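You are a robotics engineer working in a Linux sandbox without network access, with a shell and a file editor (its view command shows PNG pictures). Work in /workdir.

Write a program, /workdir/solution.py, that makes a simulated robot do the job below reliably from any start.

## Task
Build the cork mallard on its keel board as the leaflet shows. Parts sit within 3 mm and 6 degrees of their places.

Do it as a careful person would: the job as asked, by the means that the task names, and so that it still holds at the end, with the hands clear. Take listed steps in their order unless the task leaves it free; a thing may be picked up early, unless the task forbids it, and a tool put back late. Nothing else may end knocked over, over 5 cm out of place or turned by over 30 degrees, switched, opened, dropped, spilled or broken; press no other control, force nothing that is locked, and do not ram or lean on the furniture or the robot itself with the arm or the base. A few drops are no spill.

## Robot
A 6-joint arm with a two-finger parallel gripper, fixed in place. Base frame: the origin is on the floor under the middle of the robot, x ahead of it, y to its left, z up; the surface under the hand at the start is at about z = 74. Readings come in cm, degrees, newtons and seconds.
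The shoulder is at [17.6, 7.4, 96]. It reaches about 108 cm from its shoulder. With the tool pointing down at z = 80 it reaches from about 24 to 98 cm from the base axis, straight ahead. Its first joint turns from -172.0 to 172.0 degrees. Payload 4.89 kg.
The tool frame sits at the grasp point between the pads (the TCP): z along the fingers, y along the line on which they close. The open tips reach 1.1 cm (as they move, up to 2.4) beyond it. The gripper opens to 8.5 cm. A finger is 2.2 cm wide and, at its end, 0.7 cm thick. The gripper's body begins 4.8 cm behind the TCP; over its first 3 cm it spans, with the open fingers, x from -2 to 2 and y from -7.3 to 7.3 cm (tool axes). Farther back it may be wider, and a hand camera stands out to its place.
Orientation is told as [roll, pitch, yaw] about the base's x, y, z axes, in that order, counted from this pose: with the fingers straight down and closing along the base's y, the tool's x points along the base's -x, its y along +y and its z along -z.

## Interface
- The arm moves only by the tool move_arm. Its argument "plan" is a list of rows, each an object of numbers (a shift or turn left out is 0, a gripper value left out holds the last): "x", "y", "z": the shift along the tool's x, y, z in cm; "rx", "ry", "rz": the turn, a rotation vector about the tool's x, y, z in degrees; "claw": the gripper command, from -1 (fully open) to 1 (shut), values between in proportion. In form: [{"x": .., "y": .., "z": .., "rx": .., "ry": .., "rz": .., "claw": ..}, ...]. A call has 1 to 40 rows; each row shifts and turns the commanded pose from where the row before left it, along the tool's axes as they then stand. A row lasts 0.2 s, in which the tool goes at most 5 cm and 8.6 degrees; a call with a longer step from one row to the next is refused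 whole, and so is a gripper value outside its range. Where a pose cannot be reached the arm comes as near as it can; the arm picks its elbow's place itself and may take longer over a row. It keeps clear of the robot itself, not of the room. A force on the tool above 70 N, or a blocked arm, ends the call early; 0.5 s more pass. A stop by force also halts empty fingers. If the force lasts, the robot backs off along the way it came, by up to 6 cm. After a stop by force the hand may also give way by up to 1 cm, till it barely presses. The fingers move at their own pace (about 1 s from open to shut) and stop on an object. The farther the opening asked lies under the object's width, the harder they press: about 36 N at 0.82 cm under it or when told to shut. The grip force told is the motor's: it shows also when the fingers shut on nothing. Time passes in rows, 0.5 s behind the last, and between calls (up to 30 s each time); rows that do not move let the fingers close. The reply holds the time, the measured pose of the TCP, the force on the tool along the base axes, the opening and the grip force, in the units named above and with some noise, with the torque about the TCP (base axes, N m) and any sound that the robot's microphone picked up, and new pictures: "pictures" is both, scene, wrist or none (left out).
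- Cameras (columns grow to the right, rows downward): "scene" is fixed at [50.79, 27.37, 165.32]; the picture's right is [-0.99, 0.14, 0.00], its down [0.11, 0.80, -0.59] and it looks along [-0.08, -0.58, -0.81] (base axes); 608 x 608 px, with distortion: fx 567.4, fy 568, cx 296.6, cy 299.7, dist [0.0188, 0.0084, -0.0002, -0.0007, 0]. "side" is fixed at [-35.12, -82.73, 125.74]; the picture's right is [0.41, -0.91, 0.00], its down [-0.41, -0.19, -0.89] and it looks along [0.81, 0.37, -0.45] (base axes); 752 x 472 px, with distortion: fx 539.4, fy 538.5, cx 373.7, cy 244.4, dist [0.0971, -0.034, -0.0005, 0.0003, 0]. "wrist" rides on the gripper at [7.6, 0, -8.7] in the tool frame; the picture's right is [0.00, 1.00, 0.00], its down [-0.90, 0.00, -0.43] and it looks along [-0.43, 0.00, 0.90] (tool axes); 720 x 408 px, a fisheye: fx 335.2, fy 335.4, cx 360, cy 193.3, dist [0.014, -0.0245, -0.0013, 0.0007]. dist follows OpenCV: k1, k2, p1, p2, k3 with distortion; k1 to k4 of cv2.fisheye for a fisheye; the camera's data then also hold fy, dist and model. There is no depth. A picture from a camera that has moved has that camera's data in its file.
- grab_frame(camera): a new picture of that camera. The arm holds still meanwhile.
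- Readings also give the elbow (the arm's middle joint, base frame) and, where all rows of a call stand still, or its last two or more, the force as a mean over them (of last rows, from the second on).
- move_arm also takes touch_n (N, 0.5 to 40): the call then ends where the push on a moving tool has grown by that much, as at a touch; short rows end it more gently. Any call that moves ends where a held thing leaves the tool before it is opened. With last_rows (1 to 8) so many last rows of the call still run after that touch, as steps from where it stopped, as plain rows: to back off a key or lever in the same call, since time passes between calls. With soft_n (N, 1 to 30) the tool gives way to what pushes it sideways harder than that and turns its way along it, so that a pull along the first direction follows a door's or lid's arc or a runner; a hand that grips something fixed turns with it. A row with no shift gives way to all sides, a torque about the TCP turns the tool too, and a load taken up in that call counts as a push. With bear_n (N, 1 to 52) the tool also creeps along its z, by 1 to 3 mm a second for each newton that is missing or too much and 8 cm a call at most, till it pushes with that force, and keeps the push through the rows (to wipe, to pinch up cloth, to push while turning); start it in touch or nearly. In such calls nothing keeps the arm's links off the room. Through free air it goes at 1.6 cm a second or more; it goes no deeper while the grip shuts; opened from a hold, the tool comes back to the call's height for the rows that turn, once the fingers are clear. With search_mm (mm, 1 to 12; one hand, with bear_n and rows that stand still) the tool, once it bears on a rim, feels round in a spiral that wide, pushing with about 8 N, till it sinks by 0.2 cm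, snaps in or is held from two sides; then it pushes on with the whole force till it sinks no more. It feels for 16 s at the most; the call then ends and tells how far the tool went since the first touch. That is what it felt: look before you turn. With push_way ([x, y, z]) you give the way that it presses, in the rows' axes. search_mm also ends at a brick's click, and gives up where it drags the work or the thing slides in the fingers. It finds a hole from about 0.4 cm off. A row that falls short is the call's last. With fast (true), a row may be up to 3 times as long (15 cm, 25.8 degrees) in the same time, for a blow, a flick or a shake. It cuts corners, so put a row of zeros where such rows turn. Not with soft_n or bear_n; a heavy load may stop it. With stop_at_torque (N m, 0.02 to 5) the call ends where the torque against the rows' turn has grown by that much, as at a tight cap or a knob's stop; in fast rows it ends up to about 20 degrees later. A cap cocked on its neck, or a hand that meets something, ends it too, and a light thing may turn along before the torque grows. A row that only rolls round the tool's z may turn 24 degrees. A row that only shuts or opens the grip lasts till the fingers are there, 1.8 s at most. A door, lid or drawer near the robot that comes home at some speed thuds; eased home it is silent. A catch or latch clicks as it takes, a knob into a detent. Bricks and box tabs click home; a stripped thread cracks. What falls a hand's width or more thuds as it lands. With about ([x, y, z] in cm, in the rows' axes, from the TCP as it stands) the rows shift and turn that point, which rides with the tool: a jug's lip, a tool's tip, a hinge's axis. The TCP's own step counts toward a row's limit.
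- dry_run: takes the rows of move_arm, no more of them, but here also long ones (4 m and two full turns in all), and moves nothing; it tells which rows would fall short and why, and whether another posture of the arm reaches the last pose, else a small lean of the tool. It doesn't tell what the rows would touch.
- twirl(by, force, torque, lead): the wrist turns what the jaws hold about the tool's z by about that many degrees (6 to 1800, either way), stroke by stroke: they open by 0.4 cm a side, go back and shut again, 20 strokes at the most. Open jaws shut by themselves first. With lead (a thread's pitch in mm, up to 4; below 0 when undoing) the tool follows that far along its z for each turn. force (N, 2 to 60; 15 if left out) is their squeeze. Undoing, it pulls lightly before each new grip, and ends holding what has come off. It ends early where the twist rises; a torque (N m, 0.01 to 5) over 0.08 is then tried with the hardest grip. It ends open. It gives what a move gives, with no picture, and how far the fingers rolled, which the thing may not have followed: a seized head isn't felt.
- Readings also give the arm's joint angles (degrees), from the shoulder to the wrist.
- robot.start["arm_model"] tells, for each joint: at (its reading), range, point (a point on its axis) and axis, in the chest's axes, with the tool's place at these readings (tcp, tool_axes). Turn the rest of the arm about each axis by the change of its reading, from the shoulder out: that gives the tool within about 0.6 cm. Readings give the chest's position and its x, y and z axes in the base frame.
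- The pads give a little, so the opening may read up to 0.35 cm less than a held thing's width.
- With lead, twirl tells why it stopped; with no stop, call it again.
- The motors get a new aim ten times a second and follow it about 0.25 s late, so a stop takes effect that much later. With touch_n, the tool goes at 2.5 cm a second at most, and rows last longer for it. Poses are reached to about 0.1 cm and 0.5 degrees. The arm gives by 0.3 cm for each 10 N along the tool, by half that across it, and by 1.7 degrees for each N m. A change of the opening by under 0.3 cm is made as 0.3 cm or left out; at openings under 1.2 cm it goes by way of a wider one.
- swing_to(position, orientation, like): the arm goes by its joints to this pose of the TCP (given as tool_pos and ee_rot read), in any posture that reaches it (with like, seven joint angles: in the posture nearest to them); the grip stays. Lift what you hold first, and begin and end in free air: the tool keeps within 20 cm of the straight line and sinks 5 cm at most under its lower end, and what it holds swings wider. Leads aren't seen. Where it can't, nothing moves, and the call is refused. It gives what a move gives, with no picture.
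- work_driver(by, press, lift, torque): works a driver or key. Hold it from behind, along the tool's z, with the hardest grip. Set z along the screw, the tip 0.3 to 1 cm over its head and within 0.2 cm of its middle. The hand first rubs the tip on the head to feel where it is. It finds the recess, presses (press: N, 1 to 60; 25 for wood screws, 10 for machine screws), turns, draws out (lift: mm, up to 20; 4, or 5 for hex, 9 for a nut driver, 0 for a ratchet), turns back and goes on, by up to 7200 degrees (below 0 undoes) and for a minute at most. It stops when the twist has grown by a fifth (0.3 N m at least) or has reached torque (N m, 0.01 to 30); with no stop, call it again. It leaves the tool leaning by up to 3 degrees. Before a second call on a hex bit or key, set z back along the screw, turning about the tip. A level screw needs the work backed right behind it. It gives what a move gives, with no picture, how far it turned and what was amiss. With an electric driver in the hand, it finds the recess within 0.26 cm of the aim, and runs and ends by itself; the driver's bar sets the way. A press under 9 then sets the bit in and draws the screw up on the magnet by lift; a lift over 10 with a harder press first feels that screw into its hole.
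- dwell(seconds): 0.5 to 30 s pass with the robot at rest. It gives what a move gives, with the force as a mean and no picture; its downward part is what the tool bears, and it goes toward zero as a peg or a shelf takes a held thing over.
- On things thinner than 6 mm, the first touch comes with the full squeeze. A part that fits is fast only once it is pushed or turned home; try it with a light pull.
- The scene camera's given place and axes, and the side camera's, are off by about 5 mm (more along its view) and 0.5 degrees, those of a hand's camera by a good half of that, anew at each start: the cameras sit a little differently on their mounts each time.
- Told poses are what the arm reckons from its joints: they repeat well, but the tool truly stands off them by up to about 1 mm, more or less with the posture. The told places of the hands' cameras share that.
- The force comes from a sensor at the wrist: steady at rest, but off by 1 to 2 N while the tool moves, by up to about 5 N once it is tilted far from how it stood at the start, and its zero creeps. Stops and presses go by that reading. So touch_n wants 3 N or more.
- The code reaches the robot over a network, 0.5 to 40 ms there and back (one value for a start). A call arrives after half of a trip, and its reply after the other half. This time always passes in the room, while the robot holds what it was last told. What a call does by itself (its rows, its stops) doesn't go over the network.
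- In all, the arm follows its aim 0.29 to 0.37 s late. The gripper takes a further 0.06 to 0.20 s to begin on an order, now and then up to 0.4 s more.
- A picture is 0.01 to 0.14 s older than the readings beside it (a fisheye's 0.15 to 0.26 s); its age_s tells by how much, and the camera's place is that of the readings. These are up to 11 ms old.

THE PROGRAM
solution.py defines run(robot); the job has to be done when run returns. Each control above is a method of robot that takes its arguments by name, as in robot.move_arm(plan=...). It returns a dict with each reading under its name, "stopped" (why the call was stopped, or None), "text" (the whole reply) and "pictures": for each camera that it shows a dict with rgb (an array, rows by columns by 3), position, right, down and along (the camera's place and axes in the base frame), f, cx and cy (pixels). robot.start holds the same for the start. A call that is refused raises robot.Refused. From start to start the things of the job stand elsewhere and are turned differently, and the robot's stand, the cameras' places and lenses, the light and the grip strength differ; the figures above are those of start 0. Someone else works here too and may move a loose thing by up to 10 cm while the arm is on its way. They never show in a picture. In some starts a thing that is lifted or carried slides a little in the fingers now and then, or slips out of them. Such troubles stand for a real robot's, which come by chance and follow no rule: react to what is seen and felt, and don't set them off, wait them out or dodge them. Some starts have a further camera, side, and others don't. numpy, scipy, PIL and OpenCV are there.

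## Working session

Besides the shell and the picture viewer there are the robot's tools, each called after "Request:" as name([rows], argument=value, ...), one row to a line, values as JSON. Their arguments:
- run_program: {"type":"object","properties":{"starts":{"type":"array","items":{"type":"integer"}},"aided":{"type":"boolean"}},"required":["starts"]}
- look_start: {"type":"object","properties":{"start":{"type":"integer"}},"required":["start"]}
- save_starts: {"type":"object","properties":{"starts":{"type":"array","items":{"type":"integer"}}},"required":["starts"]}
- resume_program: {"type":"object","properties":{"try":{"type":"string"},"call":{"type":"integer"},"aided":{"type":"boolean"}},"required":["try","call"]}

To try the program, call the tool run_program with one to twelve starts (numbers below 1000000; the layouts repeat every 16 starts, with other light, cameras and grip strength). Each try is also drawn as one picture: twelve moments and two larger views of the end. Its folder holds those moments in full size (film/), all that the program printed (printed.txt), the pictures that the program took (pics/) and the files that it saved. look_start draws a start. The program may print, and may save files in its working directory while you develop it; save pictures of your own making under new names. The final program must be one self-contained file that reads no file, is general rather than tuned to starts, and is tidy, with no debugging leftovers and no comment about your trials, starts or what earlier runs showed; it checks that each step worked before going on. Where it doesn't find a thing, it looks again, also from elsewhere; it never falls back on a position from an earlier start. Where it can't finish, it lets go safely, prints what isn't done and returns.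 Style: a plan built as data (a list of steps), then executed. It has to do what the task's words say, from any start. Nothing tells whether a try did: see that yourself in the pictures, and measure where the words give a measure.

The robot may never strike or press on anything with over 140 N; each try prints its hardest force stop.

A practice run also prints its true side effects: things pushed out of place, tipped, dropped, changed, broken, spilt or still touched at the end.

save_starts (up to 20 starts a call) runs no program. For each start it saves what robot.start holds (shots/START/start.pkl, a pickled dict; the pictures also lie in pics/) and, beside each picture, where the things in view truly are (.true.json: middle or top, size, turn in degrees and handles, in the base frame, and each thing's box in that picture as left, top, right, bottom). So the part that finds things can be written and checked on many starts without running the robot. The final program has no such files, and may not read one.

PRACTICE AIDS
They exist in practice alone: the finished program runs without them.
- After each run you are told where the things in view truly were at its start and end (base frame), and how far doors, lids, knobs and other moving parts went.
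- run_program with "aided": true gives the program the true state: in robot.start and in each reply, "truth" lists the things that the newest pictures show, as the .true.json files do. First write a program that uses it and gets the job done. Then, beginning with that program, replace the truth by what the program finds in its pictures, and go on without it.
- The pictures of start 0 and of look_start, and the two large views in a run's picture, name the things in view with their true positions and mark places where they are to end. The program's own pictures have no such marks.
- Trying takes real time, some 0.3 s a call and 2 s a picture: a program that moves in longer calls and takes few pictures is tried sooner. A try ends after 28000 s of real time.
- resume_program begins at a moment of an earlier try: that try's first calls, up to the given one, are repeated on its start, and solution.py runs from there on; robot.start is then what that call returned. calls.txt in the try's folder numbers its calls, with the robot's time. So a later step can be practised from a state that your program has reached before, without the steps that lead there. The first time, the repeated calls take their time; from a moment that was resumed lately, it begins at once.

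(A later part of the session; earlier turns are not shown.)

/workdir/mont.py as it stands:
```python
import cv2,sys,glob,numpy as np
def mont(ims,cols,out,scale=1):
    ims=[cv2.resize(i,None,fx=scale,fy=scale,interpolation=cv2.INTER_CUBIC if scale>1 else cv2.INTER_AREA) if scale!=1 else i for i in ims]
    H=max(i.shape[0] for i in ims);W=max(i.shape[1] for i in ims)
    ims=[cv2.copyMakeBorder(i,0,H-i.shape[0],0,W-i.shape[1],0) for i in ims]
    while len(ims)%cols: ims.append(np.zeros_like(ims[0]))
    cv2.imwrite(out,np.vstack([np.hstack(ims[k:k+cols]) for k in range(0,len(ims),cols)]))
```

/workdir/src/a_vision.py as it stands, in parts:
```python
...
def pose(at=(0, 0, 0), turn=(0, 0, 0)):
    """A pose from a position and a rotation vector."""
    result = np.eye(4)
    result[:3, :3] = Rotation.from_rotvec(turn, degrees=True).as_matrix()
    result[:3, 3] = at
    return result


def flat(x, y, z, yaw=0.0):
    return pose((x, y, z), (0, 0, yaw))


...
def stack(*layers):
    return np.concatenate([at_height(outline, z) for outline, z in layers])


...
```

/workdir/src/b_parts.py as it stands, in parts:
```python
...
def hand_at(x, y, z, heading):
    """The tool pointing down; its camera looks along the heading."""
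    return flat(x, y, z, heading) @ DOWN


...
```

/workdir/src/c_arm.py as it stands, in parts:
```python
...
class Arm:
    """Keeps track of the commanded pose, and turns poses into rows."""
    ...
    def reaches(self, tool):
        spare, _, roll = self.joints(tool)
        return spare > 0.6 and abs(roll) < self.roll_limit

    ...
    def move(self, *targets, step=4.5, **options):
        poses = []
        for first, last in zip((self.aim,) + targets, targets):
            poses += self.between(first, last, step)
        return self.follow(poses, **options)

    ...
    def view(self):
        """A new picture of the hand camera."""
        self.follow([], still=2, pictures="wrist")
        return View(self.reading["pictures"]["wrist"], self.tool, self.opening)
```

View /workdir/v/a.png

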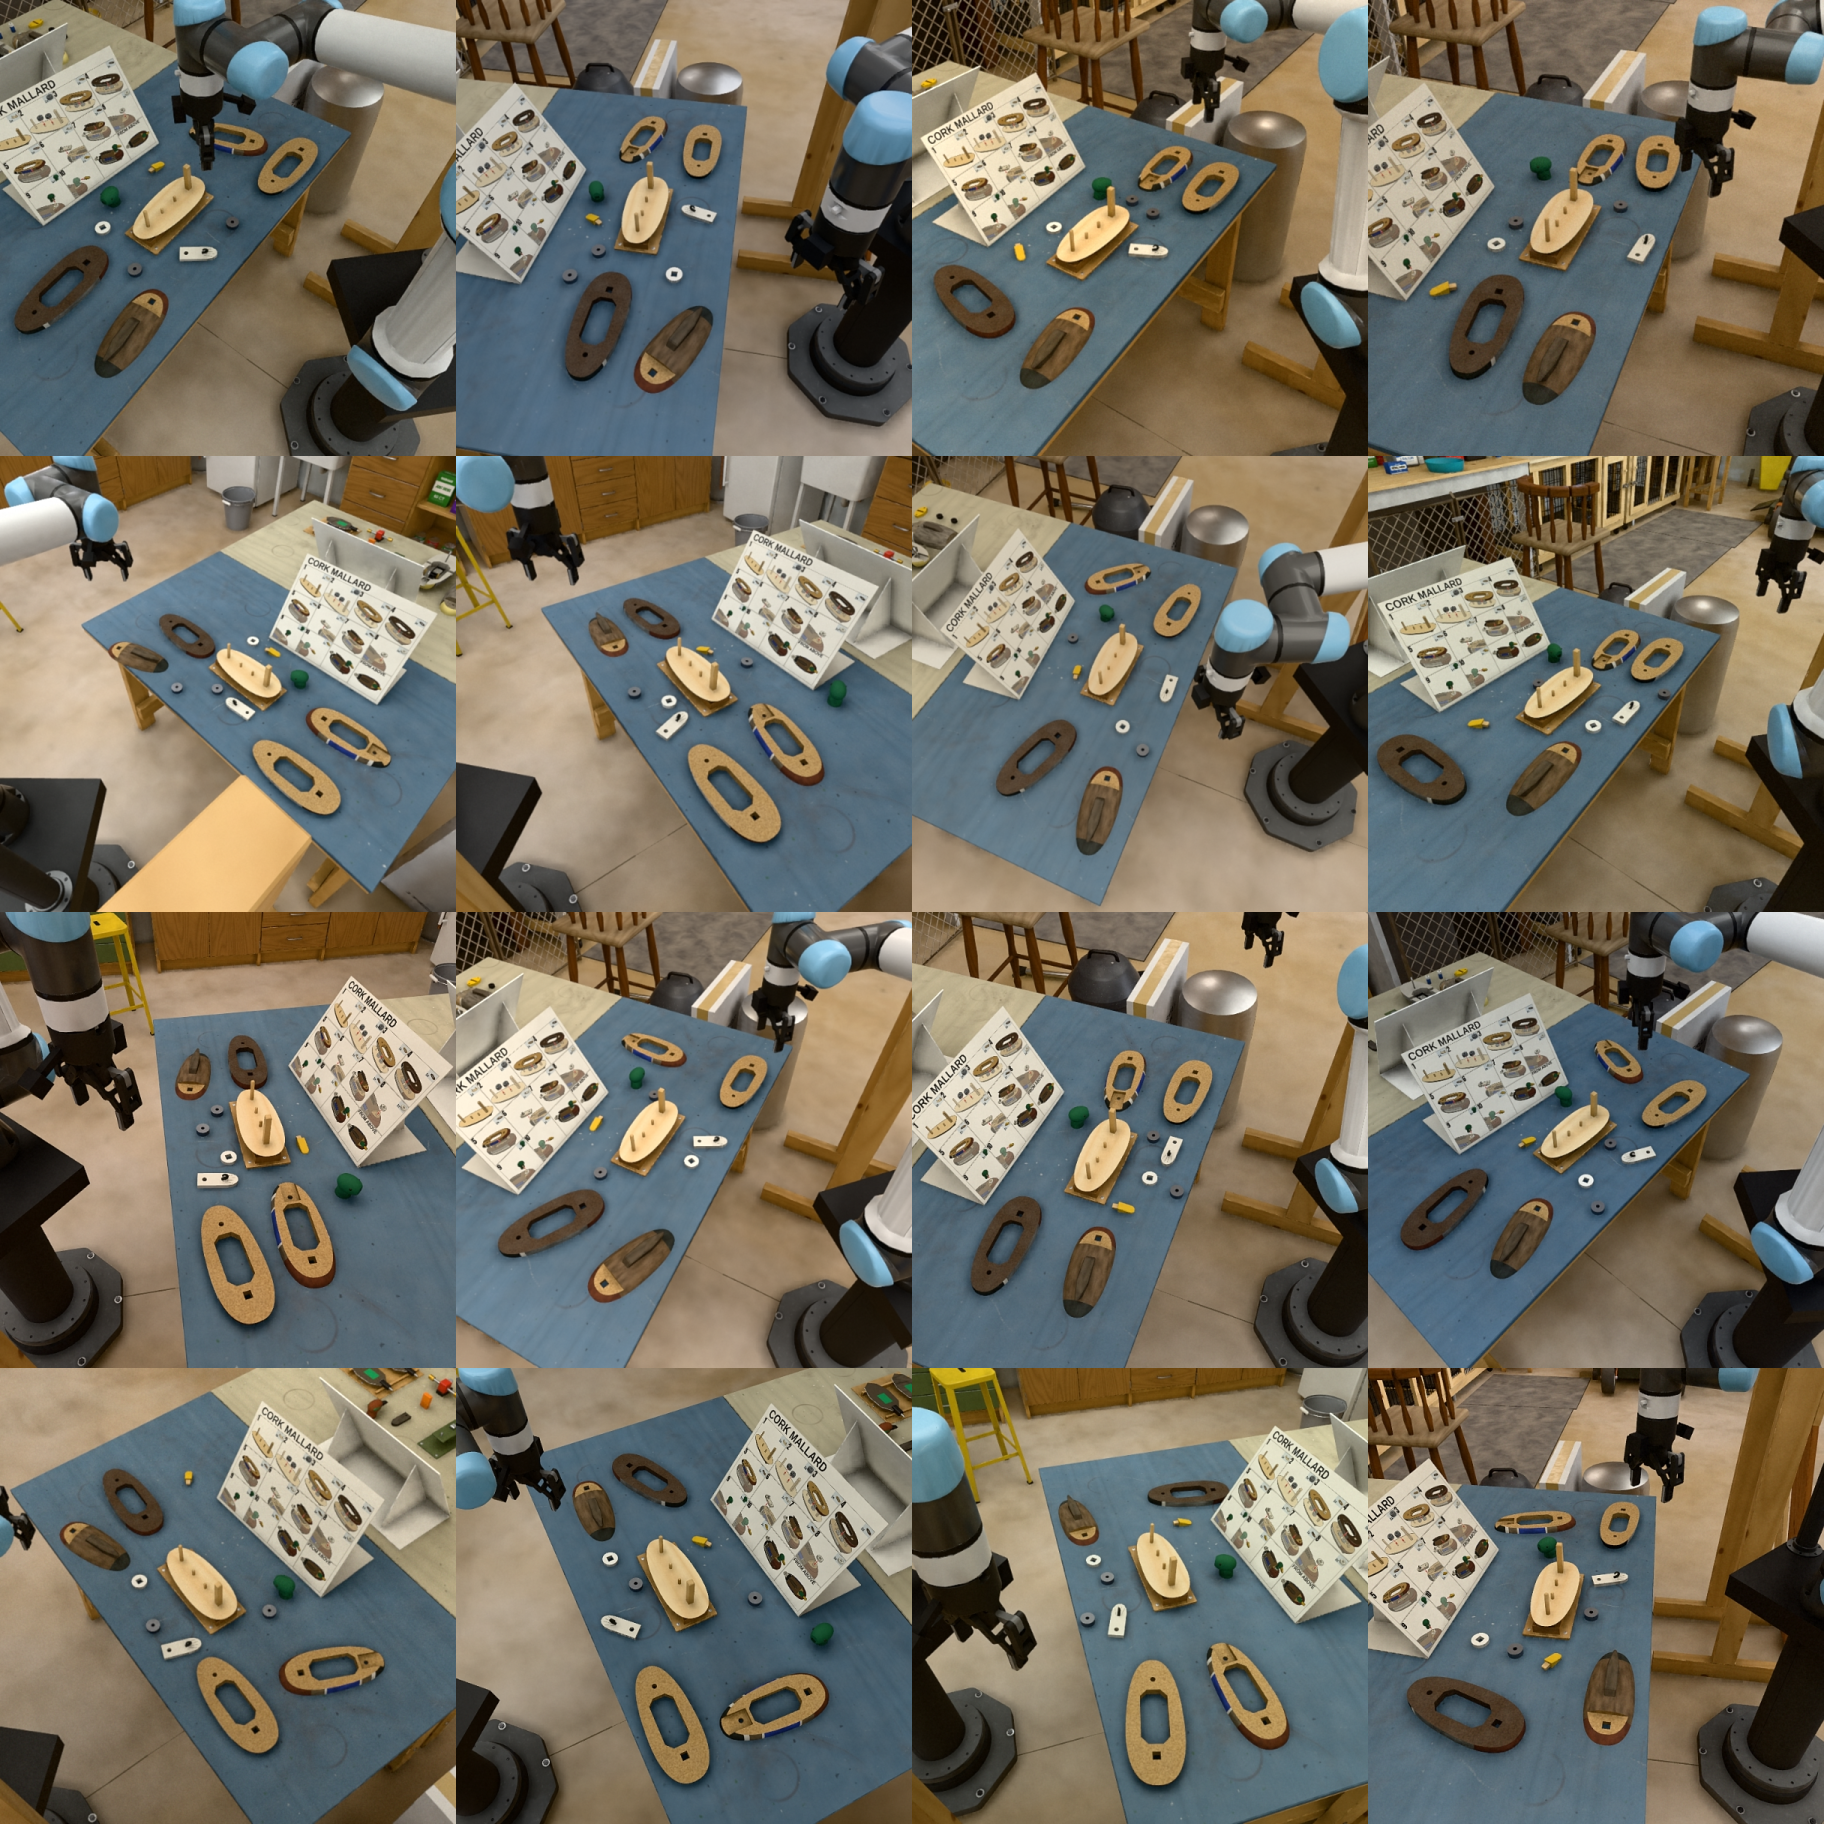

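View /workdir/v/b.png

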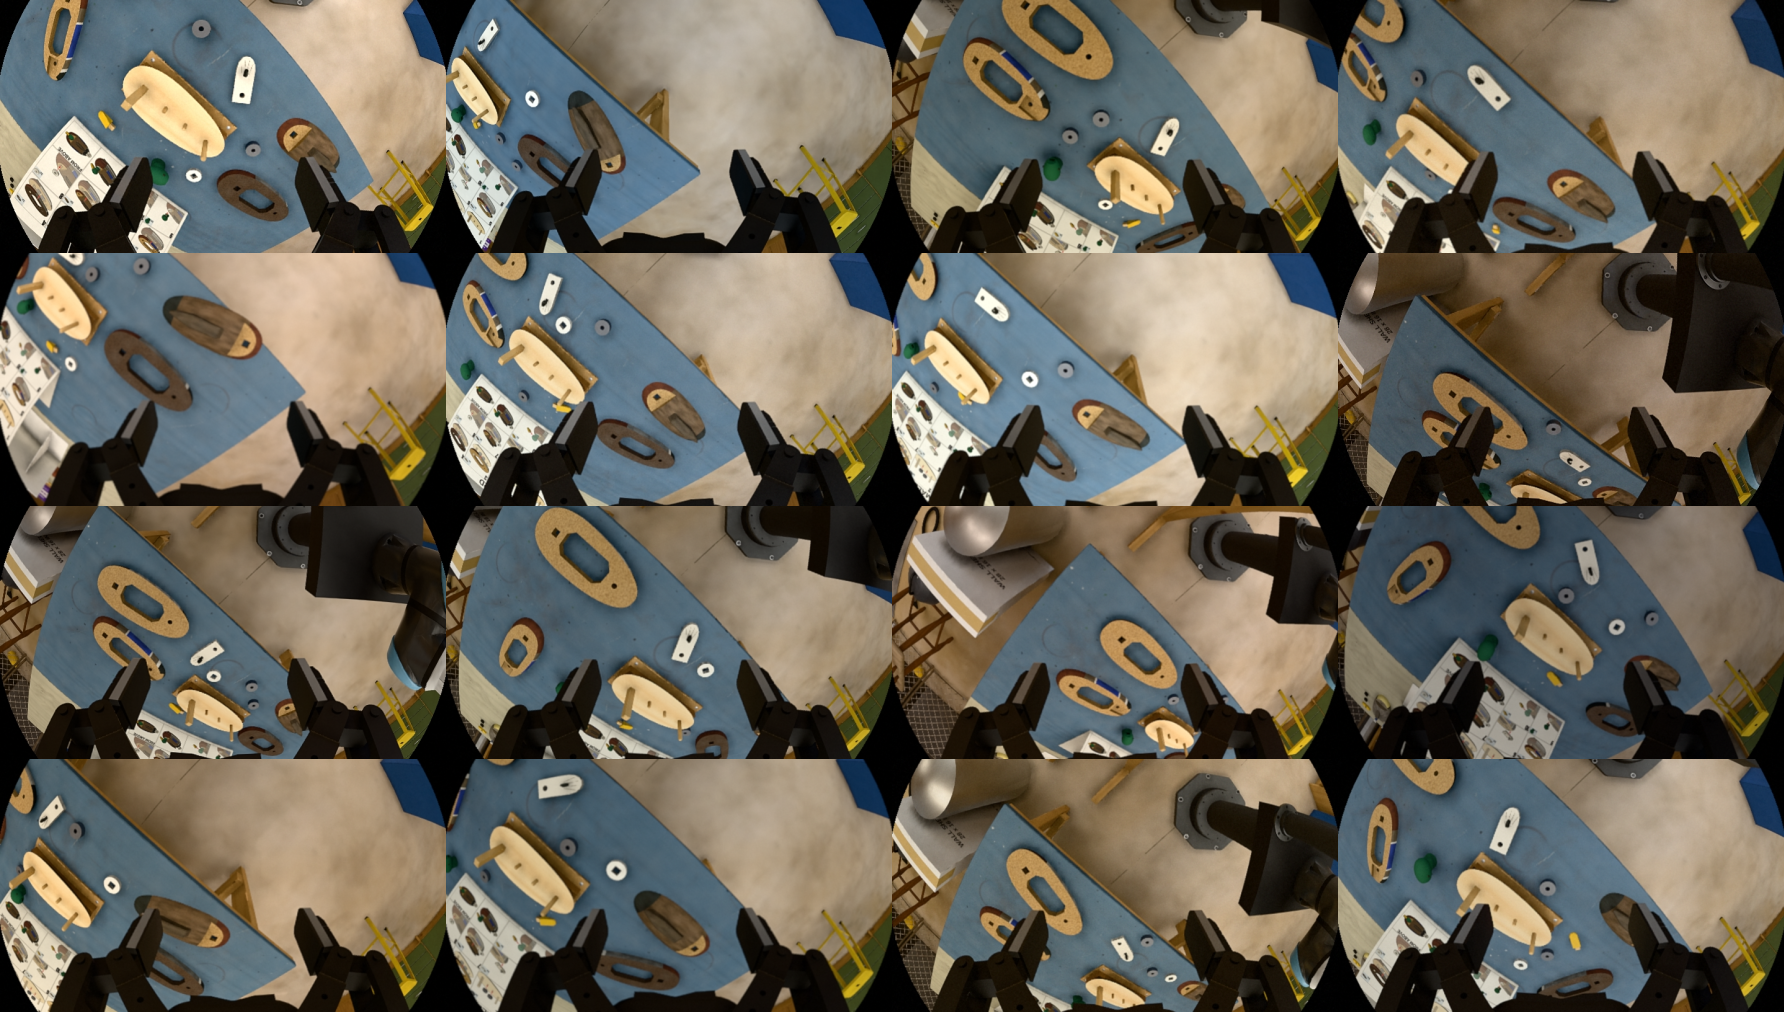

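```bash
cd /workdir; cat > lab.py <<'E'
import numpy as np,cv2,glob,sys
from mont import mont
PAL={"table":(0,0,0),"shadow":(-.6,0,0),"grey":(0,.32,-.05),"white":(.75,.42,-.02),"pale":(.62,.74,.02),"tan":(.22,1.0,.065),"brown":(-.42,.88,.005),"green":(-.72,-.2,.7),"yellow":(.12,1.9,.53),"black":(-1.6,.3,0)}
SHOW=np.array([(160,90,40),(110,60,30),(255,0,255),(255,255,255),(170,230,255),(60,160,230),(20,50,110),(0,200,0),(0,255,255),(0,0,0)],np.uint8)
def lab(rgb):
    l=np.log(cv2.GaussianBlur(rgb.astype(np.float32),(0,0),.6)+8)
    f=np.stack([l.mean(-1),l[...,0]-l[...,2],l[...,1]-(l[...,0]+l[...,2])/2],-1)
    s=f[::4,::4].reshape(-1,3);t=np.array([4.67,-.31,.05])
    for w in (1,.6,.4):
        m=(abs(s-t)<np.array([.9,.3,.15])*w).all(1)
        t=np.median(s[m],0)
    d=np.stack([np.sum(((f-t-p)/(.35,.12,.1))**2,-1) for p in PAL.values()],-1)
    return d.argmin(-1),t,m.mean()
if __name__=='__main__':
    ims=[]
    for p in sys.argv[1:]:
        im=cv2.imread(p);L,t,s=lab(im[:,:,::-1]);print(p,t.round(2),round(s,2));ims+=[im,SHOW[L]]
    mont(ims,4,'v/a.png',.65)
E
ls runs/007_start3/pics/*.png | wc -l; python lab.py $(ls runs/007_start3/pics/*wrist.png | awk 'NR==1||NR==2||NR==7||NR==17||NR==22||NR==27||NR==32||NR==37||NR==41||NR==42||NR==47||NR==52||NR==54||NR==11')
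```

```text
55
runs/007_start3/pics/000_wrist.png [ 4.72 -0.27  0.05] 0.26
runs/007_start3/pics/002_wrist.png [ 4.59 -0.28  0.05] 0.36
runs/007_start3/pics/020_wrist.png [ 4.62 -0.29  0.06] 0.4
runs/007_start3/pics/038_wrist.png [ 4.62 -0.27  0.05] 0.37
runs/007_start3/pics/061_wrist.png [ 4.61 -0.28  0.05] 0.34
runs/007_start3/pics/082_wrist.png [ 4.64 -0.27  0.05] 0.45
runs/007_start3/pics/102_wrist.png [ 4.76 -0.27  0.05] 0.6
runs/007_start3/pics/120_wrist.png [ 4.52 -0.28  0.05] 0.32
runs/007_start3/pics/139_wrist.png [ 4.68 -0.27  0.05] 0.46
runs/007_start3/pics/154_wrist.png [ 4.64 -0.27  0.05] 0.35
runs/007_start3/pics/157_wrist.png [ 4.6  -0.27  0.05] 0.5
runs/007_start3/pics/175_wrist.png [ 4.72 -0.26  0.05] 0.63
runs/007_start3/pics/197_wrist.png [ 4.64 -0.27  0.05] 0.35
```

View /workdir/v/a.png

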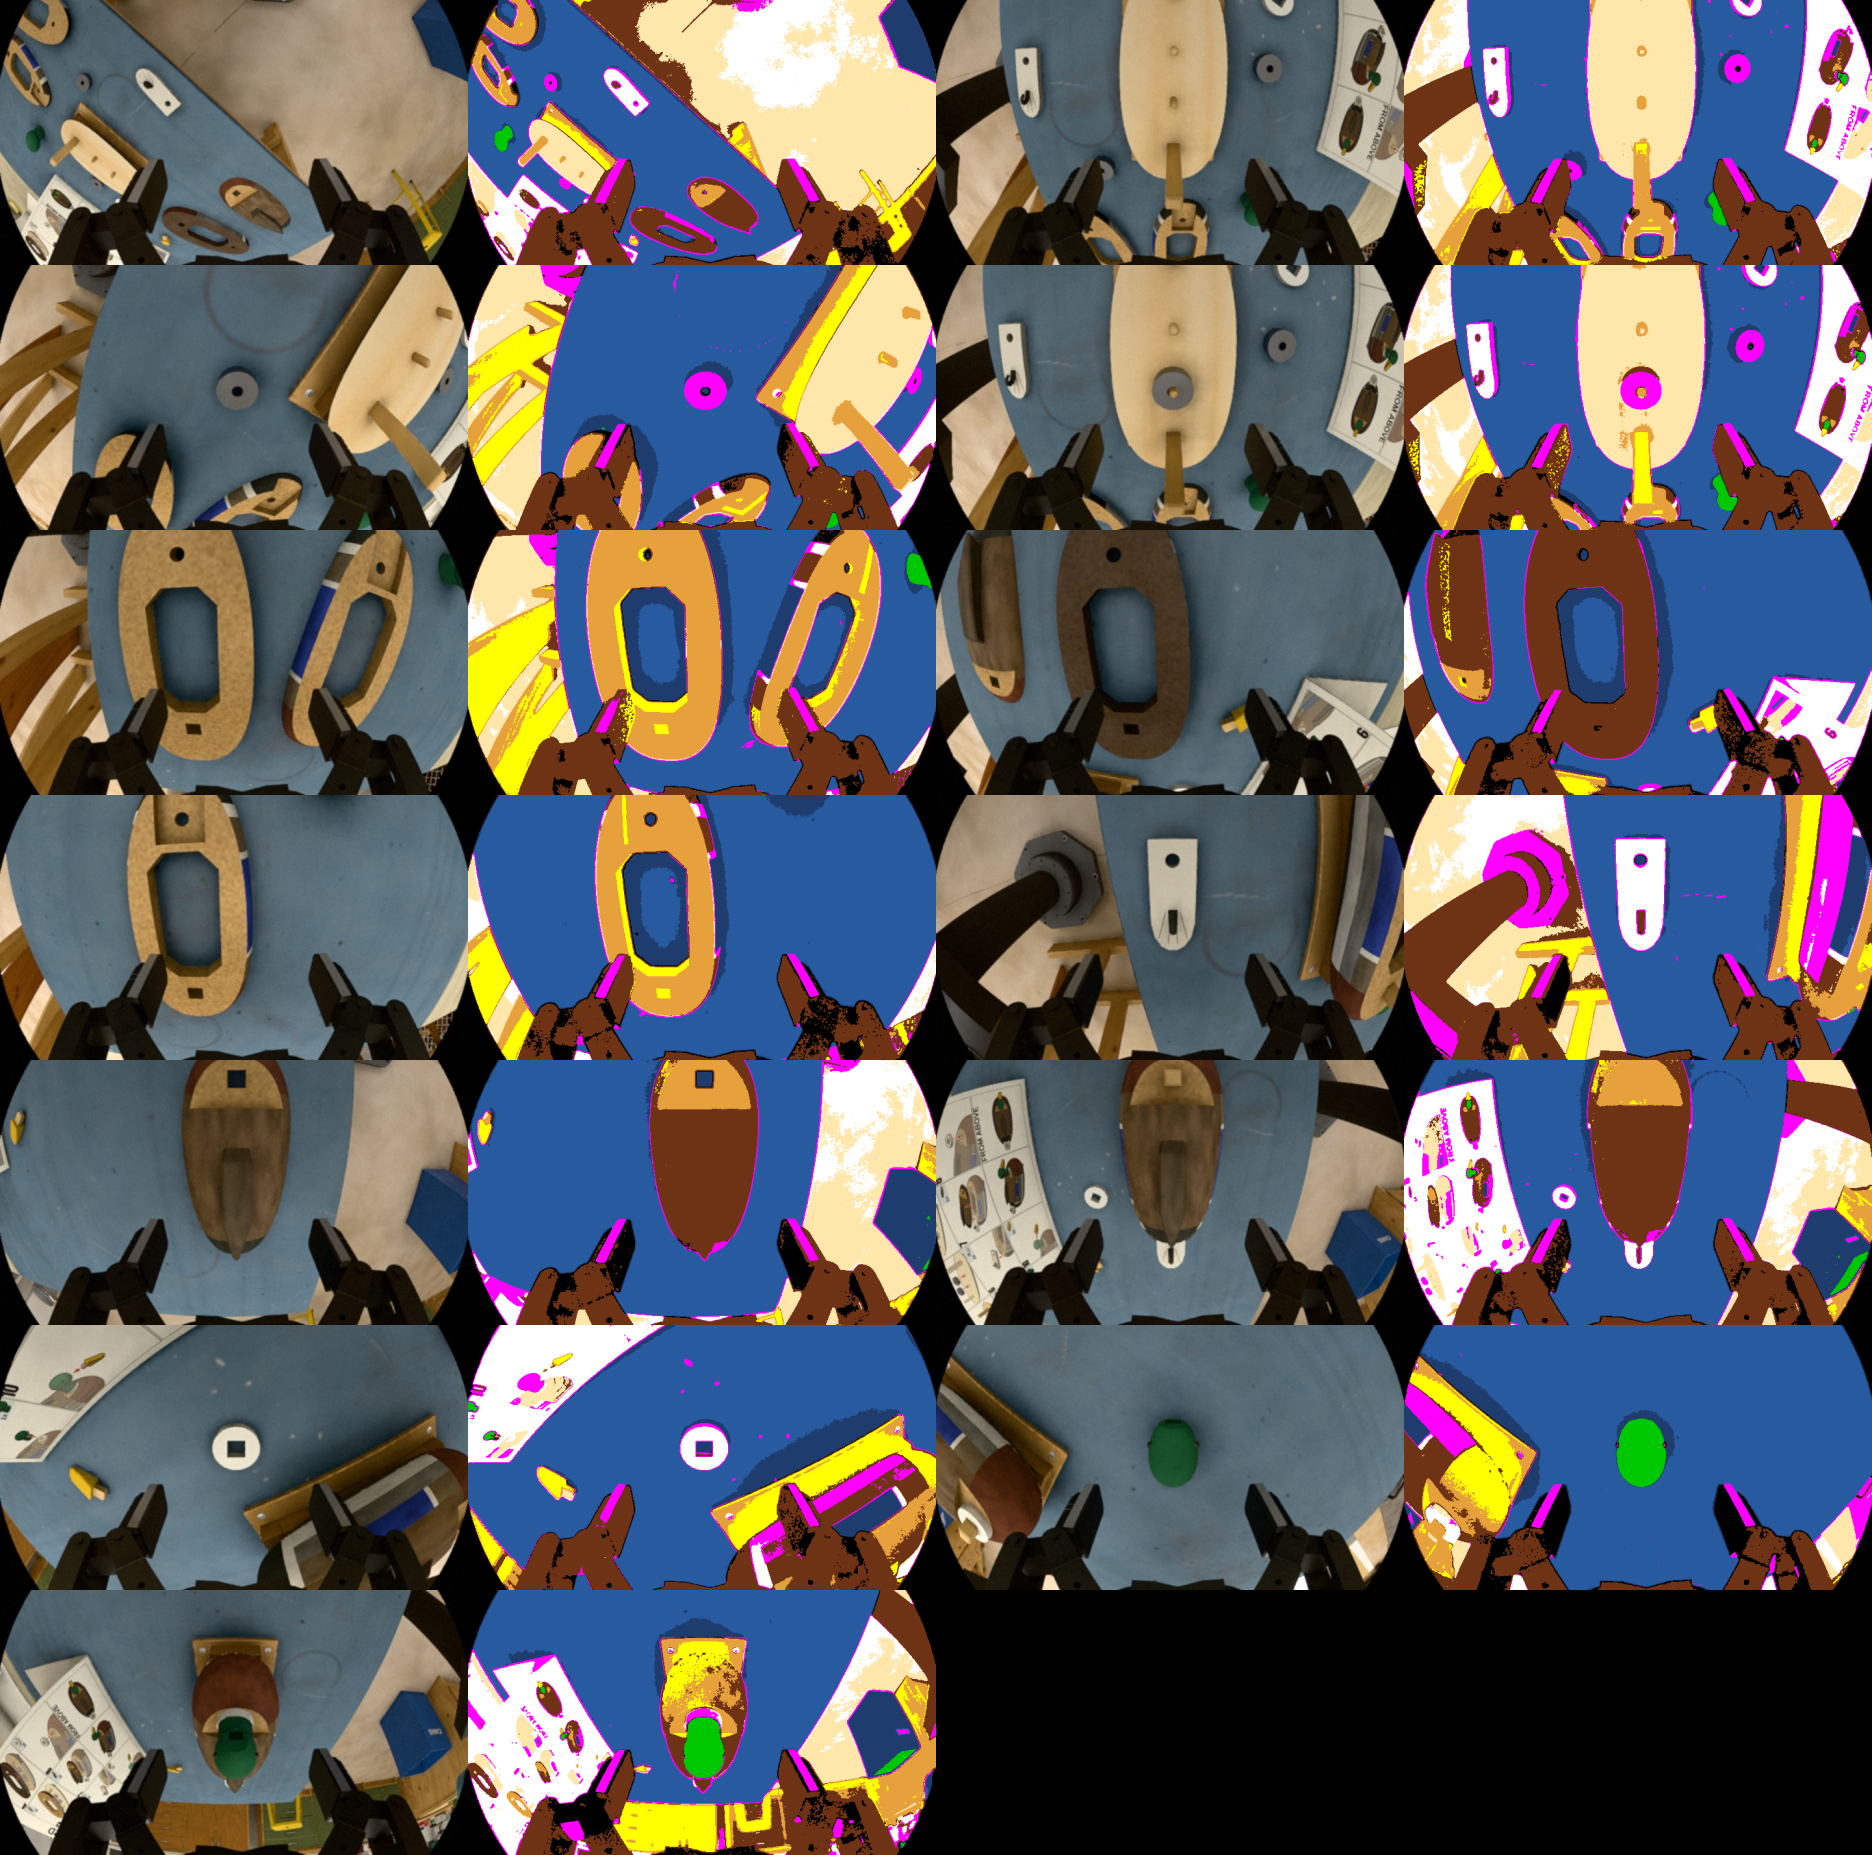

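```bash
cd /workdir; python - <<'E'
from lab import *
def samp(p,pts):
    im=cv2.imread(p)[:,:,::-1];L,t,s=lab(im)
    l=np.log(cv2.GaussianBlur(im.astype(np.float32),(0,0),1)+8)
    f=np.stack([l.mean(-1),l[...,0]-l[...,2],l[...,1]-(l[...,0]+l[...,2])/2],-1)-t
    for n,(x,y) in pts: print(n,f[int(y/.65),int(x/.65)].round(2))
P='runs/007_start3/pics/%03d_wrist.png'
samp(P%20,[('cradle',(320,95)),('cradle2',(335,90)),('post',(405,175)),('cradle3',(365,40))])
samp(P%38,[('post',(236,190)),('weight side',(236,106))])
samp(P%197,[('breast',(236,90)),('breast',(215,100)),('cradle',(236,60)),('head',(236,160))])
samp(P%175,[('breast',(70,190)),('cradle',(75,110)),('head',(236,130)),('socket',(236,97))])
samp(P%157,[('bill',(85,155)),('tenon',(100,167)),('bill',(78,150)),('cradle',(330,165)),('flank',(380,165)),('blue',(385,190))])
samp(P%61,[('wall',(155,100)),('wall',(180,176)),('blue',(320,100))])
samp(P%139,[('back',(236,80)),('back',(236,170)),('front',(200,20)),('rear',(220,175))])
E
cat > survey.py <<'E'


import pickle
def run(robot):
    arm=Arm(robot)
    import json
    t=[t for t in robot.start['truth'] if t['name']=='keel board']
    if not t:
        t=[t for t in robot.grab_frame(camera='scene')['truth'] if t['name']=='keel board']
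    if not t:
        arm.move(hand_at(45,-35,108,-45));arm.view();t=[t for t in arm.reading['truth'] if t['name']=='keel board']
    t=t[0]
    K=flat(*t['centre'][:2],78.2,t['yaw'])@flat(-.15,0,0)
    h=np.degrees(np.arctan2(K[1,3],K[0,3]))
    out=[]
    def snap():
        arm.view();r=arm.reading
        out.append({k:r[k] for k in ('pictures','tool_pos','ee_rot','gripper_width','truth')})
    for y in (25,0,-25):
        arm.move(flat(*K[:2,3],106,h)@hand_at(-10,y,0,-y*.5));snap()
    for h,x,z in ((0,3,12),(90,0,13),(180,-3,12)):
        T=K@hand_at(x,0,z,h)
        if not arm.reaches(T): T=T@pose(turn=(0,0,15))
        up=T.copy();up[2,3]=max(T[2,3],arm.aim[2,3]-6)
        arm.move(up,T);snap()
    pickle.dump((robot.start,out),open('views.pkl','wb'))
E
cat src/a_vision.py src/b_parts.py src/c_arm.py survey.py > solution.py
```

```text
cradle [0.13 1.08 0.08]
cradle2 [-0.36  1.4   0.2 ]
post [0.11 1.16 0.12]
cradle3 [-0.44  1.42  0.21]
post [-0.25  1.54  0.28]
weight side [-0.23  0.71  0.02]
breast [-0.85  1.62 -0.  ]
breast [-1.01  1.68  0.05]
cradle [-1.01  2.06  0.41]
head [-1.36 -0.58  1.03]
breast [-0.71  1.45 -0.03]
cradle [-1.58  1.89  0.34]
head [-0.76 -0.12  0.7 ]
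socket [-1.88 -0.13  1.03]
bill [-0.23  2.48  0.82]
tenon [0.6  0.83 0.05]
bill [0.03 2.25 0.71]
cradle [-0.32  0.54 -0.  ]
flank [0.01 0.52 0.01]
blue [-0.8  -0.48 -0.25]
wall [-0.93  1.24  0.19]
wall [-1.03  1.82  0.43]
blue [ 0.13  0.52 -0.1 ]
back [-0.52  0.98  0.04]
back [-0.37  0.8   0.03]
front [-0.1   1.07  0.08]
rear [-0.41  0.98  0.06]
```

Request:
run_program(starts=[16,17,18,19,20,21,22,23], aided=true)

```text
start 16: the program ran to its end; ended at 24 s after 12 calls; force stops 0; side effects: none; picture: runs/008_start16/film.png
truly, at the start (base frame, cm): ballast weight middle [62.9, -28.4, 74.7], turned -105.0 degrees; ballast weight middle [37.1, -39.1, 74.7], turned 10.0 degrees; tan cork ring middle [17.7, -57.4, 74.9], turned -135.0 degrees; dark cork ring middle [79.8, -26.0, 74.9], turned -133.0 degrees; notched cork ring middle [33.2, -72.1, 74.9], turned 154.0 degrees; tail board middle [47.0, -31.0, 75.5], turned -7.0 degrees; cork back middle [64.0, -13.1, 75.8], turned -127.0 degrees; neck collar middle [71.0, -42.5, 74.4], turned 29.0 degrees; mallard head middle [68.5, -50.8, 76.9], turned 54.0 degrees; bill middle [55.8, -62.7, 74.9], turned -140.0 degrees; keel board middle [53.0, -44.5, 80.9], turned -135.0 degrees
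truly, at the end (base frame, cm): ballast weight middle [62.9, -28.4, 74.7], turned -105.0 degrees; ballast weight middle [37.1, -39.1, 74.7], turned 10.0 degrees; tan cork ring middle [17.7, -57.4, 74.9], turned -135.0 degrees; dark cork ring middle [79.8, -26.0, 74.9], turned -133.0 degrees; notched cork ring middle [33.2, -72.1, 74.9], turned 154.0 degrees; tail board middle [47.0, -31.0, 75.5], turned -7.0 degrees; cork back middle [64.0, -13.1, 75.8], turned -127.0 degrees; neck collar middle [71.0, -42.5, 74.4], turned 29.0 degrees; mallard head middle [68.5, -50.8, 76.9], turned 54.0 degrees; bill middle [55.8, -62.7, 74.9], turned -140.0 degrees; keel board middle [53.0, -44.5, 80.9], turned -135.0 degrees; leaflet middle [76.8, -66.6, 87.3], turned -139.0 degrees

start 17: the program ran to its end; ended at 23 s after 12 calls; force stops 0; side effects: none; picture: runs/008_start17/film.png
truly, at the start (base frame, cm): ballast weight middle [81.6, -41.8, 74.7], turned 101.0 degrees; ballast weight middle [72.5, -44.8, 74.7], turned 148.0 degrees; tan cork ring middle [27.1, -61.5, 74.9], turned -135.0 degrees; dark cork ring middle [81.8, -27.4, 74.9], turned -137.0 degrees; notched cork ring middle [38.3, -78.0, 74.9], turned -148.0 degrees; tail board middle [44.2, -41.0, 75.5], turned 120.0 degrees; cork back middle [71.1, -13.3, 75.8], turned 17.0 degrees; neck collar middle [61.3, -28.1, 74.4], turned 136.0 degrees; mallard head middle [63.4, -61.9, 76.9], turned 66.0 degrees; bill middle [68.3, -55.2, 74.9], turned -78.0 degrees; keel board middle [56.6, -48.1, 80.9], turned -135.0 degrees
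truly, at the end (base frame, cm): ballast weight middle [81.6, -41.8, 74.7], turned 101.0 degrees; ballast weight middle [72.5, -44.8, 74.7], turned 148.0 degrees; tan cork ring middle [27.1, -61.5, 74.9], turned -135.0 degrees; dark cork ring middle [81.8, -27.4, 74.9], turned -137.0 degrees; notched cork ring middle [38.3, -78.0, 74.9], turned -148.0 degrees; tail board middle [44.2, -41.0, 75.5], turned 120.0 degrees; cork back middle [71.1, -13.3, 75.8], turned 17.0 degrees; neck collar middle [61.3, -28.1, 74.4], turned 136.0 degrees; mallard head middle [63.4, -61.9, 76.9], turned 66.0 degrees; bill middle [68.3, -55.2, 74.9], turned -78.0 degrees; keel board middle [56.6, -48.1, 80.9], turned -135.0 degrees; leaflet middle [82.5, -68.1, 87.3], turned -138.0 degrees

start 18: the program ran to its end; ended at 24 s after 12 calls; force stops 0; side effects: none; picture: runs/008_start18/film.png
truly, at the start (base frame, cm): ballast weight middle [43.7, -63.4, 74.7], turned -137.0 degrees; ballast weight middle [39.5, -56.5, 74.7], turned 44.0 degrees; tan cork ring middle [21.2, -64.6, 74.9], turned -132.0 degrees; dark cork ring middle [86.0, -34.6, 74.9], turned 122.0 degrees; notched cork ring middle [30.7, -77.7, 74.9], turned -133.0 degrees; tail board middle [44.0, -42.4, 75.5], turned -19.0 degrees; cork back middle [68.7, -18.2, 75.8], turned -128.0 degrees; neck collar middle [65.7, -56.3, 74.4], turned 130.0 degrees; mallard head middle [51.2, -68.2, 76.9], turned 171.0 degrees; bill middle [74.8, -48.5, 74.9], turned 97.0 degrees; keel board middle [56.6, -48.1, 80.9], turned -135.0 degrees
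truly, at the end (base frame, cm): ballast weight middle [43.7, -63.4, 74.7], turned -137.0 degrees; ballast weight middle [39.5, -56.5, 74.7], turned 44.0 degrees; tan cork ring middle [21.2, -64.6, 74.9], turned -132.0 degrees; dark cork ring middle [86.0, -34.6, 74.9], turned 122.0 degrees; notched cork ring middle [30.7, -77.7, 74.9], turned -133.0 degrees; tail board middle [44.0, -42.4, 75.5], turned -19.0 degrees; cork back middle [68.7, -18.2, 75.8], turned -128.0 degrees; neck collar middle [65.7, -56.3, 74.4], turned 130.0 degrees; mallard head middle [51.2, -68.2, 76.9], turned 171.0 degrees; bill middle [74.8, -48.5, 74.9], turned 97.0 degrees; keel board middle [56.6, -48.1, 80.9], turned -135.0 degrees; leaflet middle [75.1, -74.4, 87.3], turned -133.0 degrees

start 19: the program ran to its end; ended at 23 s after 12 calls; force stops 0; side effects: none; picture: runs/008_start19/film.png
truly, at the start (base frame, cm): ballast weight middle [43.7, -47.0, 74.7], turned -104.0 degrees; ballast weight middle [68.7, -51.8, 74.7], turned 109.0 degrees; tan cork ring middle [25.8, -59.8, 74.9], turned -126.0 degrees; dark cork ring middle [84.5, -24.8, 74.9], turned -127.0 degrees; notched cork ring middle [38.3, -68.7, 74.9], turned -136.0 degrees; tail board middle [46.3, -31.5, 75.5], turned 38.0 degrees; cork back middle [74.8, -12.2, 75.8], turned -137.0 degrees; neck collar middle [75.2, -46.5, 74.4], turned 107.0 degrees; mallard head middle [55.7, -67.9, 76.9], turned -7.0 degrees; bill middle [89.7, -37.7, 74.9], turned -9.0 degrees; keel board middle [60.1, -44.5, 80.9], turned -135.0 degrees
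truly, at the end (base frame, cm): ballast weight middle [43.7, -47.0, 74.7], turned -104.0 degrees; ballast weight middle [68.7, -51.8, 74.7], turned 109.0 degrees; tan cork ring middle [25.8, -59.8, 74.9], turned -126.0 degrees; dark cork ring middle [84.5, -24.8, 74.9], turned -127.0 degrees; notched cork ring middle [38.3, -68.7, 74.9], turned -136.0 degrees; tail board middle [46.3, -31.5, 75.5], turned 38.0 degrees; cork back middle [74.8, -12.2, 75.8], turned -137.0 degrees; neck collar middle [75.2, -46.5, 74.4], turned 107.0 degrees; mallard head middle [55.7, -67.9, 76.9], turned -7.0 degrees; bill middle [89.7, -37.7, 74.9], turned -9.0 degrees; keel board middle [60.1, -44.5, 80.9], turned -135.0 degrees; leaflet middle [89.7, -59.8, 87.3], turned -134.0 degrees

start 20: the program ran to its end; ended at 24 s after 12 calls; force stops 0; side effects: none; picture: runs/008_start20/film.png
truly, at the start (base frame, cm): ballast weight middle [48.7, -36.9, 74.7], turned 160.0 degrees; ballast weight middle [48.4, -49.4, 74.7], turned 169.0 degrees; tan cork ring middle [20.1, -69.9, 74.9], turned -133.0 degrees; dark cork ring middle [72.6, -37.8, 74.9], turned -136.0 degrees; notched cork ring middle [32.4, -86.5, 74.9], turned 50.0 degrees; tail board middle [41.7, -56.1, 75.5], turned -129.0 degrees; cork back middle [62.3, -22.6, 75.8], turned 64.0 degrees; neck collar middle [70.1, -61.4, 74.4], turned -126.0 degrees; mallard head middle [51.3, -74.9, 76.9], turned 80.0 degrees; bill middle [64.8, -67.9, 74.9], turned -116.0 degrees; keel board middle [53.0, -58.7, 80.9], turned -135.0 degrees
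truly, at the end (base frame, cm): ballast weight middle [48.7, -36.9, 74.7], turned 160.0 degrees; ballast weight middle [48.4, -49.4, 74.7], turned 169.0 degrees; tan cork ring middle [20.1, -69.9, 74.9], turned -133.0 degrees; dark cork ring middle [72.6, -37.8, 74.9], turned -136.0 degrees; notched cork ring middle [32.4, -86.5, 74.9], turned 50.0 degrees; tail board middle [41.7, -56.1, 75.5], turned -129.0 degrees; cork back middle [62.3, -22.6, 75.8], turned 64.0 degrees; neck collar middle [70.1, -61.4, 74.4], turned -126.0 degrees; mallard head middle [51.3, -74.9, 76.9], turned 80.0 degrees; bill middle [64.8, -67.9, 74.9], turned -116.0 degrees; keel board middle [53.0, -58.7, 80.9], turned -135.0 degrees; leaflet middle [65.0, -89.0, 87.3], turned -133.0 degrees

start 21: the program ran to its end; ended at 24 s after 12 calls; force stops 0; side effects: none; picture: runs/008_start21/film.png
truly, at the start (base frame, cm): ballast weight middle [67.0, -61.4, 74.7], turned 57.0 degrees; ballast weight middle [48.4, -32.8, 74.7], turned -177.0 degrees; tan cork ring middle [24.7, -61.3, 74.9], turned -134.0 degrees; dark cork ring middle [83.3, -27.8, 74.9], turned -127.0 degrees; notched cork ring middle [40.9, -72.3, 74.9], turned -144.0 degrees; tail board middle [40.1, -45.6, 75.5], turned 152.0 degrees; cork back middle [71.9, -16.6, 75.8], turned -141.0 degrees; neck collar middle [47.4, -42.6, 74.4], turned 126.0 degrees; mallard head middle [57.4, -85.4, 76.9], turned -2.0 degrees; bill middle [70.2, -48.5, 74.9], turned 68.0 degrees; keel board middle [56.6, -48.1, 80.9], turned -135.0 degrees
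truly, at the end (base frame, cm): ballast weight middle [67.0, -61.4, 74.7], turned 57.0 degrees; ballast weight middle [48.4, -32.8, 74.7], turned -177.0 degrees; tan cork ring middle [24.7, -61.3, 74.9], turned -134.0 degrees; dark cork ring middle [83.3, -27.8, 74.9], turned -127.0 degrees; notched cork ring middle [40.9, -72.3, 74.9], turned -144.0 degrees; tail board middle [40.1, -45.6, 75.5], turned 152.0 degrees; cork back middle [71.9, -16.6, 75.8], turned -141.0 degrees; neck collar middle [47.4, -42.6, 74.4], turned 126.0 degrees; mallard head middle [57.4, -85.4, 76.9], turned -2.0 degrees; bill middle [70.2, -48.5, 74.9], turned 68.0 degrees; keel board middle [56.6, -48.1, 80.9], turned -135.0 degrees; leaflet middle [80.9, -70.2, 87.3], turned -130.0 degrees

start 22: the program ran to its end; ended at 27 s after 15 calls; force stops 0; side effects: none; picture: runs/008_start22/film.png
truly, at the start (base frame, cm): ballast weight middle [69.3, -15.8, 74.7], turned 137.0 degrees; ballast weight middle [75.2, -60.6, 74.7], turned 177.0 degrees; tan cork ring middle [37.9, -58.6, 74.9], turned 39.0 degrees; dark cork ring middle [96.6, -25.0, 74.9], turned -153.0 degrees; notched cork ring middle [51.4, -81.4, 74.9], turned 1.0 degrees; tail board middle [54.4, -31.3, 75.5], turned -131.0 degrees; cork back middle [85.6, -5.7, 75.8], turned -126.0 degrees; neck collar middle [71.7, -24.7, 74.4], turned -145.0 degrees; mallard head middle [61.7, -65.0, 76.9], turned 117.0 degrees; bill middle [78.0, -47.6, 74.9], turned -119.0 degrees
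truly, at the end (base frame, cm): ballast weight middle [69.3, -15.8, 74.7], turned 137.0 degrees; ballast weight middle [75.2, -60.6, 74.7], turned 177.0 degrees; tan cork ring middle [37.9, -58.6, 74.9], turned 39.0 degrees; dark cork ring middle [96.6, -25.0, 74.9], turned -153.0 degrees; notched cork ring middle [51.4, -81.4, 74.9], turned 1.0 degrees; tail board middle [54.4, -31.3, 75.5], turned -131.0 degrees; cork back middle [85.6, -5.7, 75.8], turned -126.0 degrees; neck collar middle [71.7, -24.7, 74.4], turned -145.0 degrees; mallard head middle [61.7, -65.0, 76.9], turned 117.0 degrees; bill middle [78.0, -47.6, 74.9], turned -119.0 degrees; keel board middle [67.2, -44.5, 80.9], turned -135.0 degrees; leaflet middle [90.4, -66.9, 87.3], turned -131.0 degrees

start 23: the program ran to its end; ended at 28 s after 15 calls; force stops 0; side effects: none; picture: runs/008_start23/film.png
truly, at the start (base frame, cm): ballast weight middle [61.7, -56.1, 74.7], turned 93.0 degrees; ballast weight middle [28.0, -45.2, 74.7], turned 35.0 degrees; tan cork ring middle [24.6, -61.6, 74.9], turned -134.0 degrees; dark cork ring middle [89.8, -30.5, 74.9], turned -47.0 degrees; notched cork ring middle [35.4, -70.5, 74.9], turned -131.0 degrees; tail board middle [39.8, -40.2, 75.5], turned 43.0 degrees; cork back middle [63.1, -23.9, 75.8], turned -133.0 degrees; neck collar middle [49.7, -36.6, 74.4], turned -164.0 degrees; mallard head middle [55.7, -68.1, 76.9], turned 114.0 degrees; bill middle [78.1, -42.8, 74.9], turned -21.0 degrees
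truly, at the end (base frame, cm): ballast weight middle [61.7, -56.1, 74.7], turned 93.0 degrees; ballast weight middle [28.0, -45.2, 74.7], turned 35.0 degrees; tan cork ring middle [24.6, -61.6, 74.9], turned -134.0 degrees; dark cork ring middle [89.8, -30.5, 74.9], turned -47.0 degrees; notched cork ring middle [35.4, -70.5, 74.9], turned -131.0 degrees; tail board middle [39.8, -40.2, 75.5], turned 43.0 degrees; cork back middle [63.1, -23.9, 75.8], turned -133.0 degrees; neck collar middle [49.7, -36.6, 74.4], turned -164.0 degrees; mallard head middle [55.7, -68.1, 76.9], turned 114.0 degrees; bill middle [78.1, -42.8, 74.9], turned -21.0 degrees; keel board middle [56.6, -48.1, 80.9], turned -135.0 degrees; leaflet middle [78.3, -70.3, 87.3], turned -140.0 degrees
```

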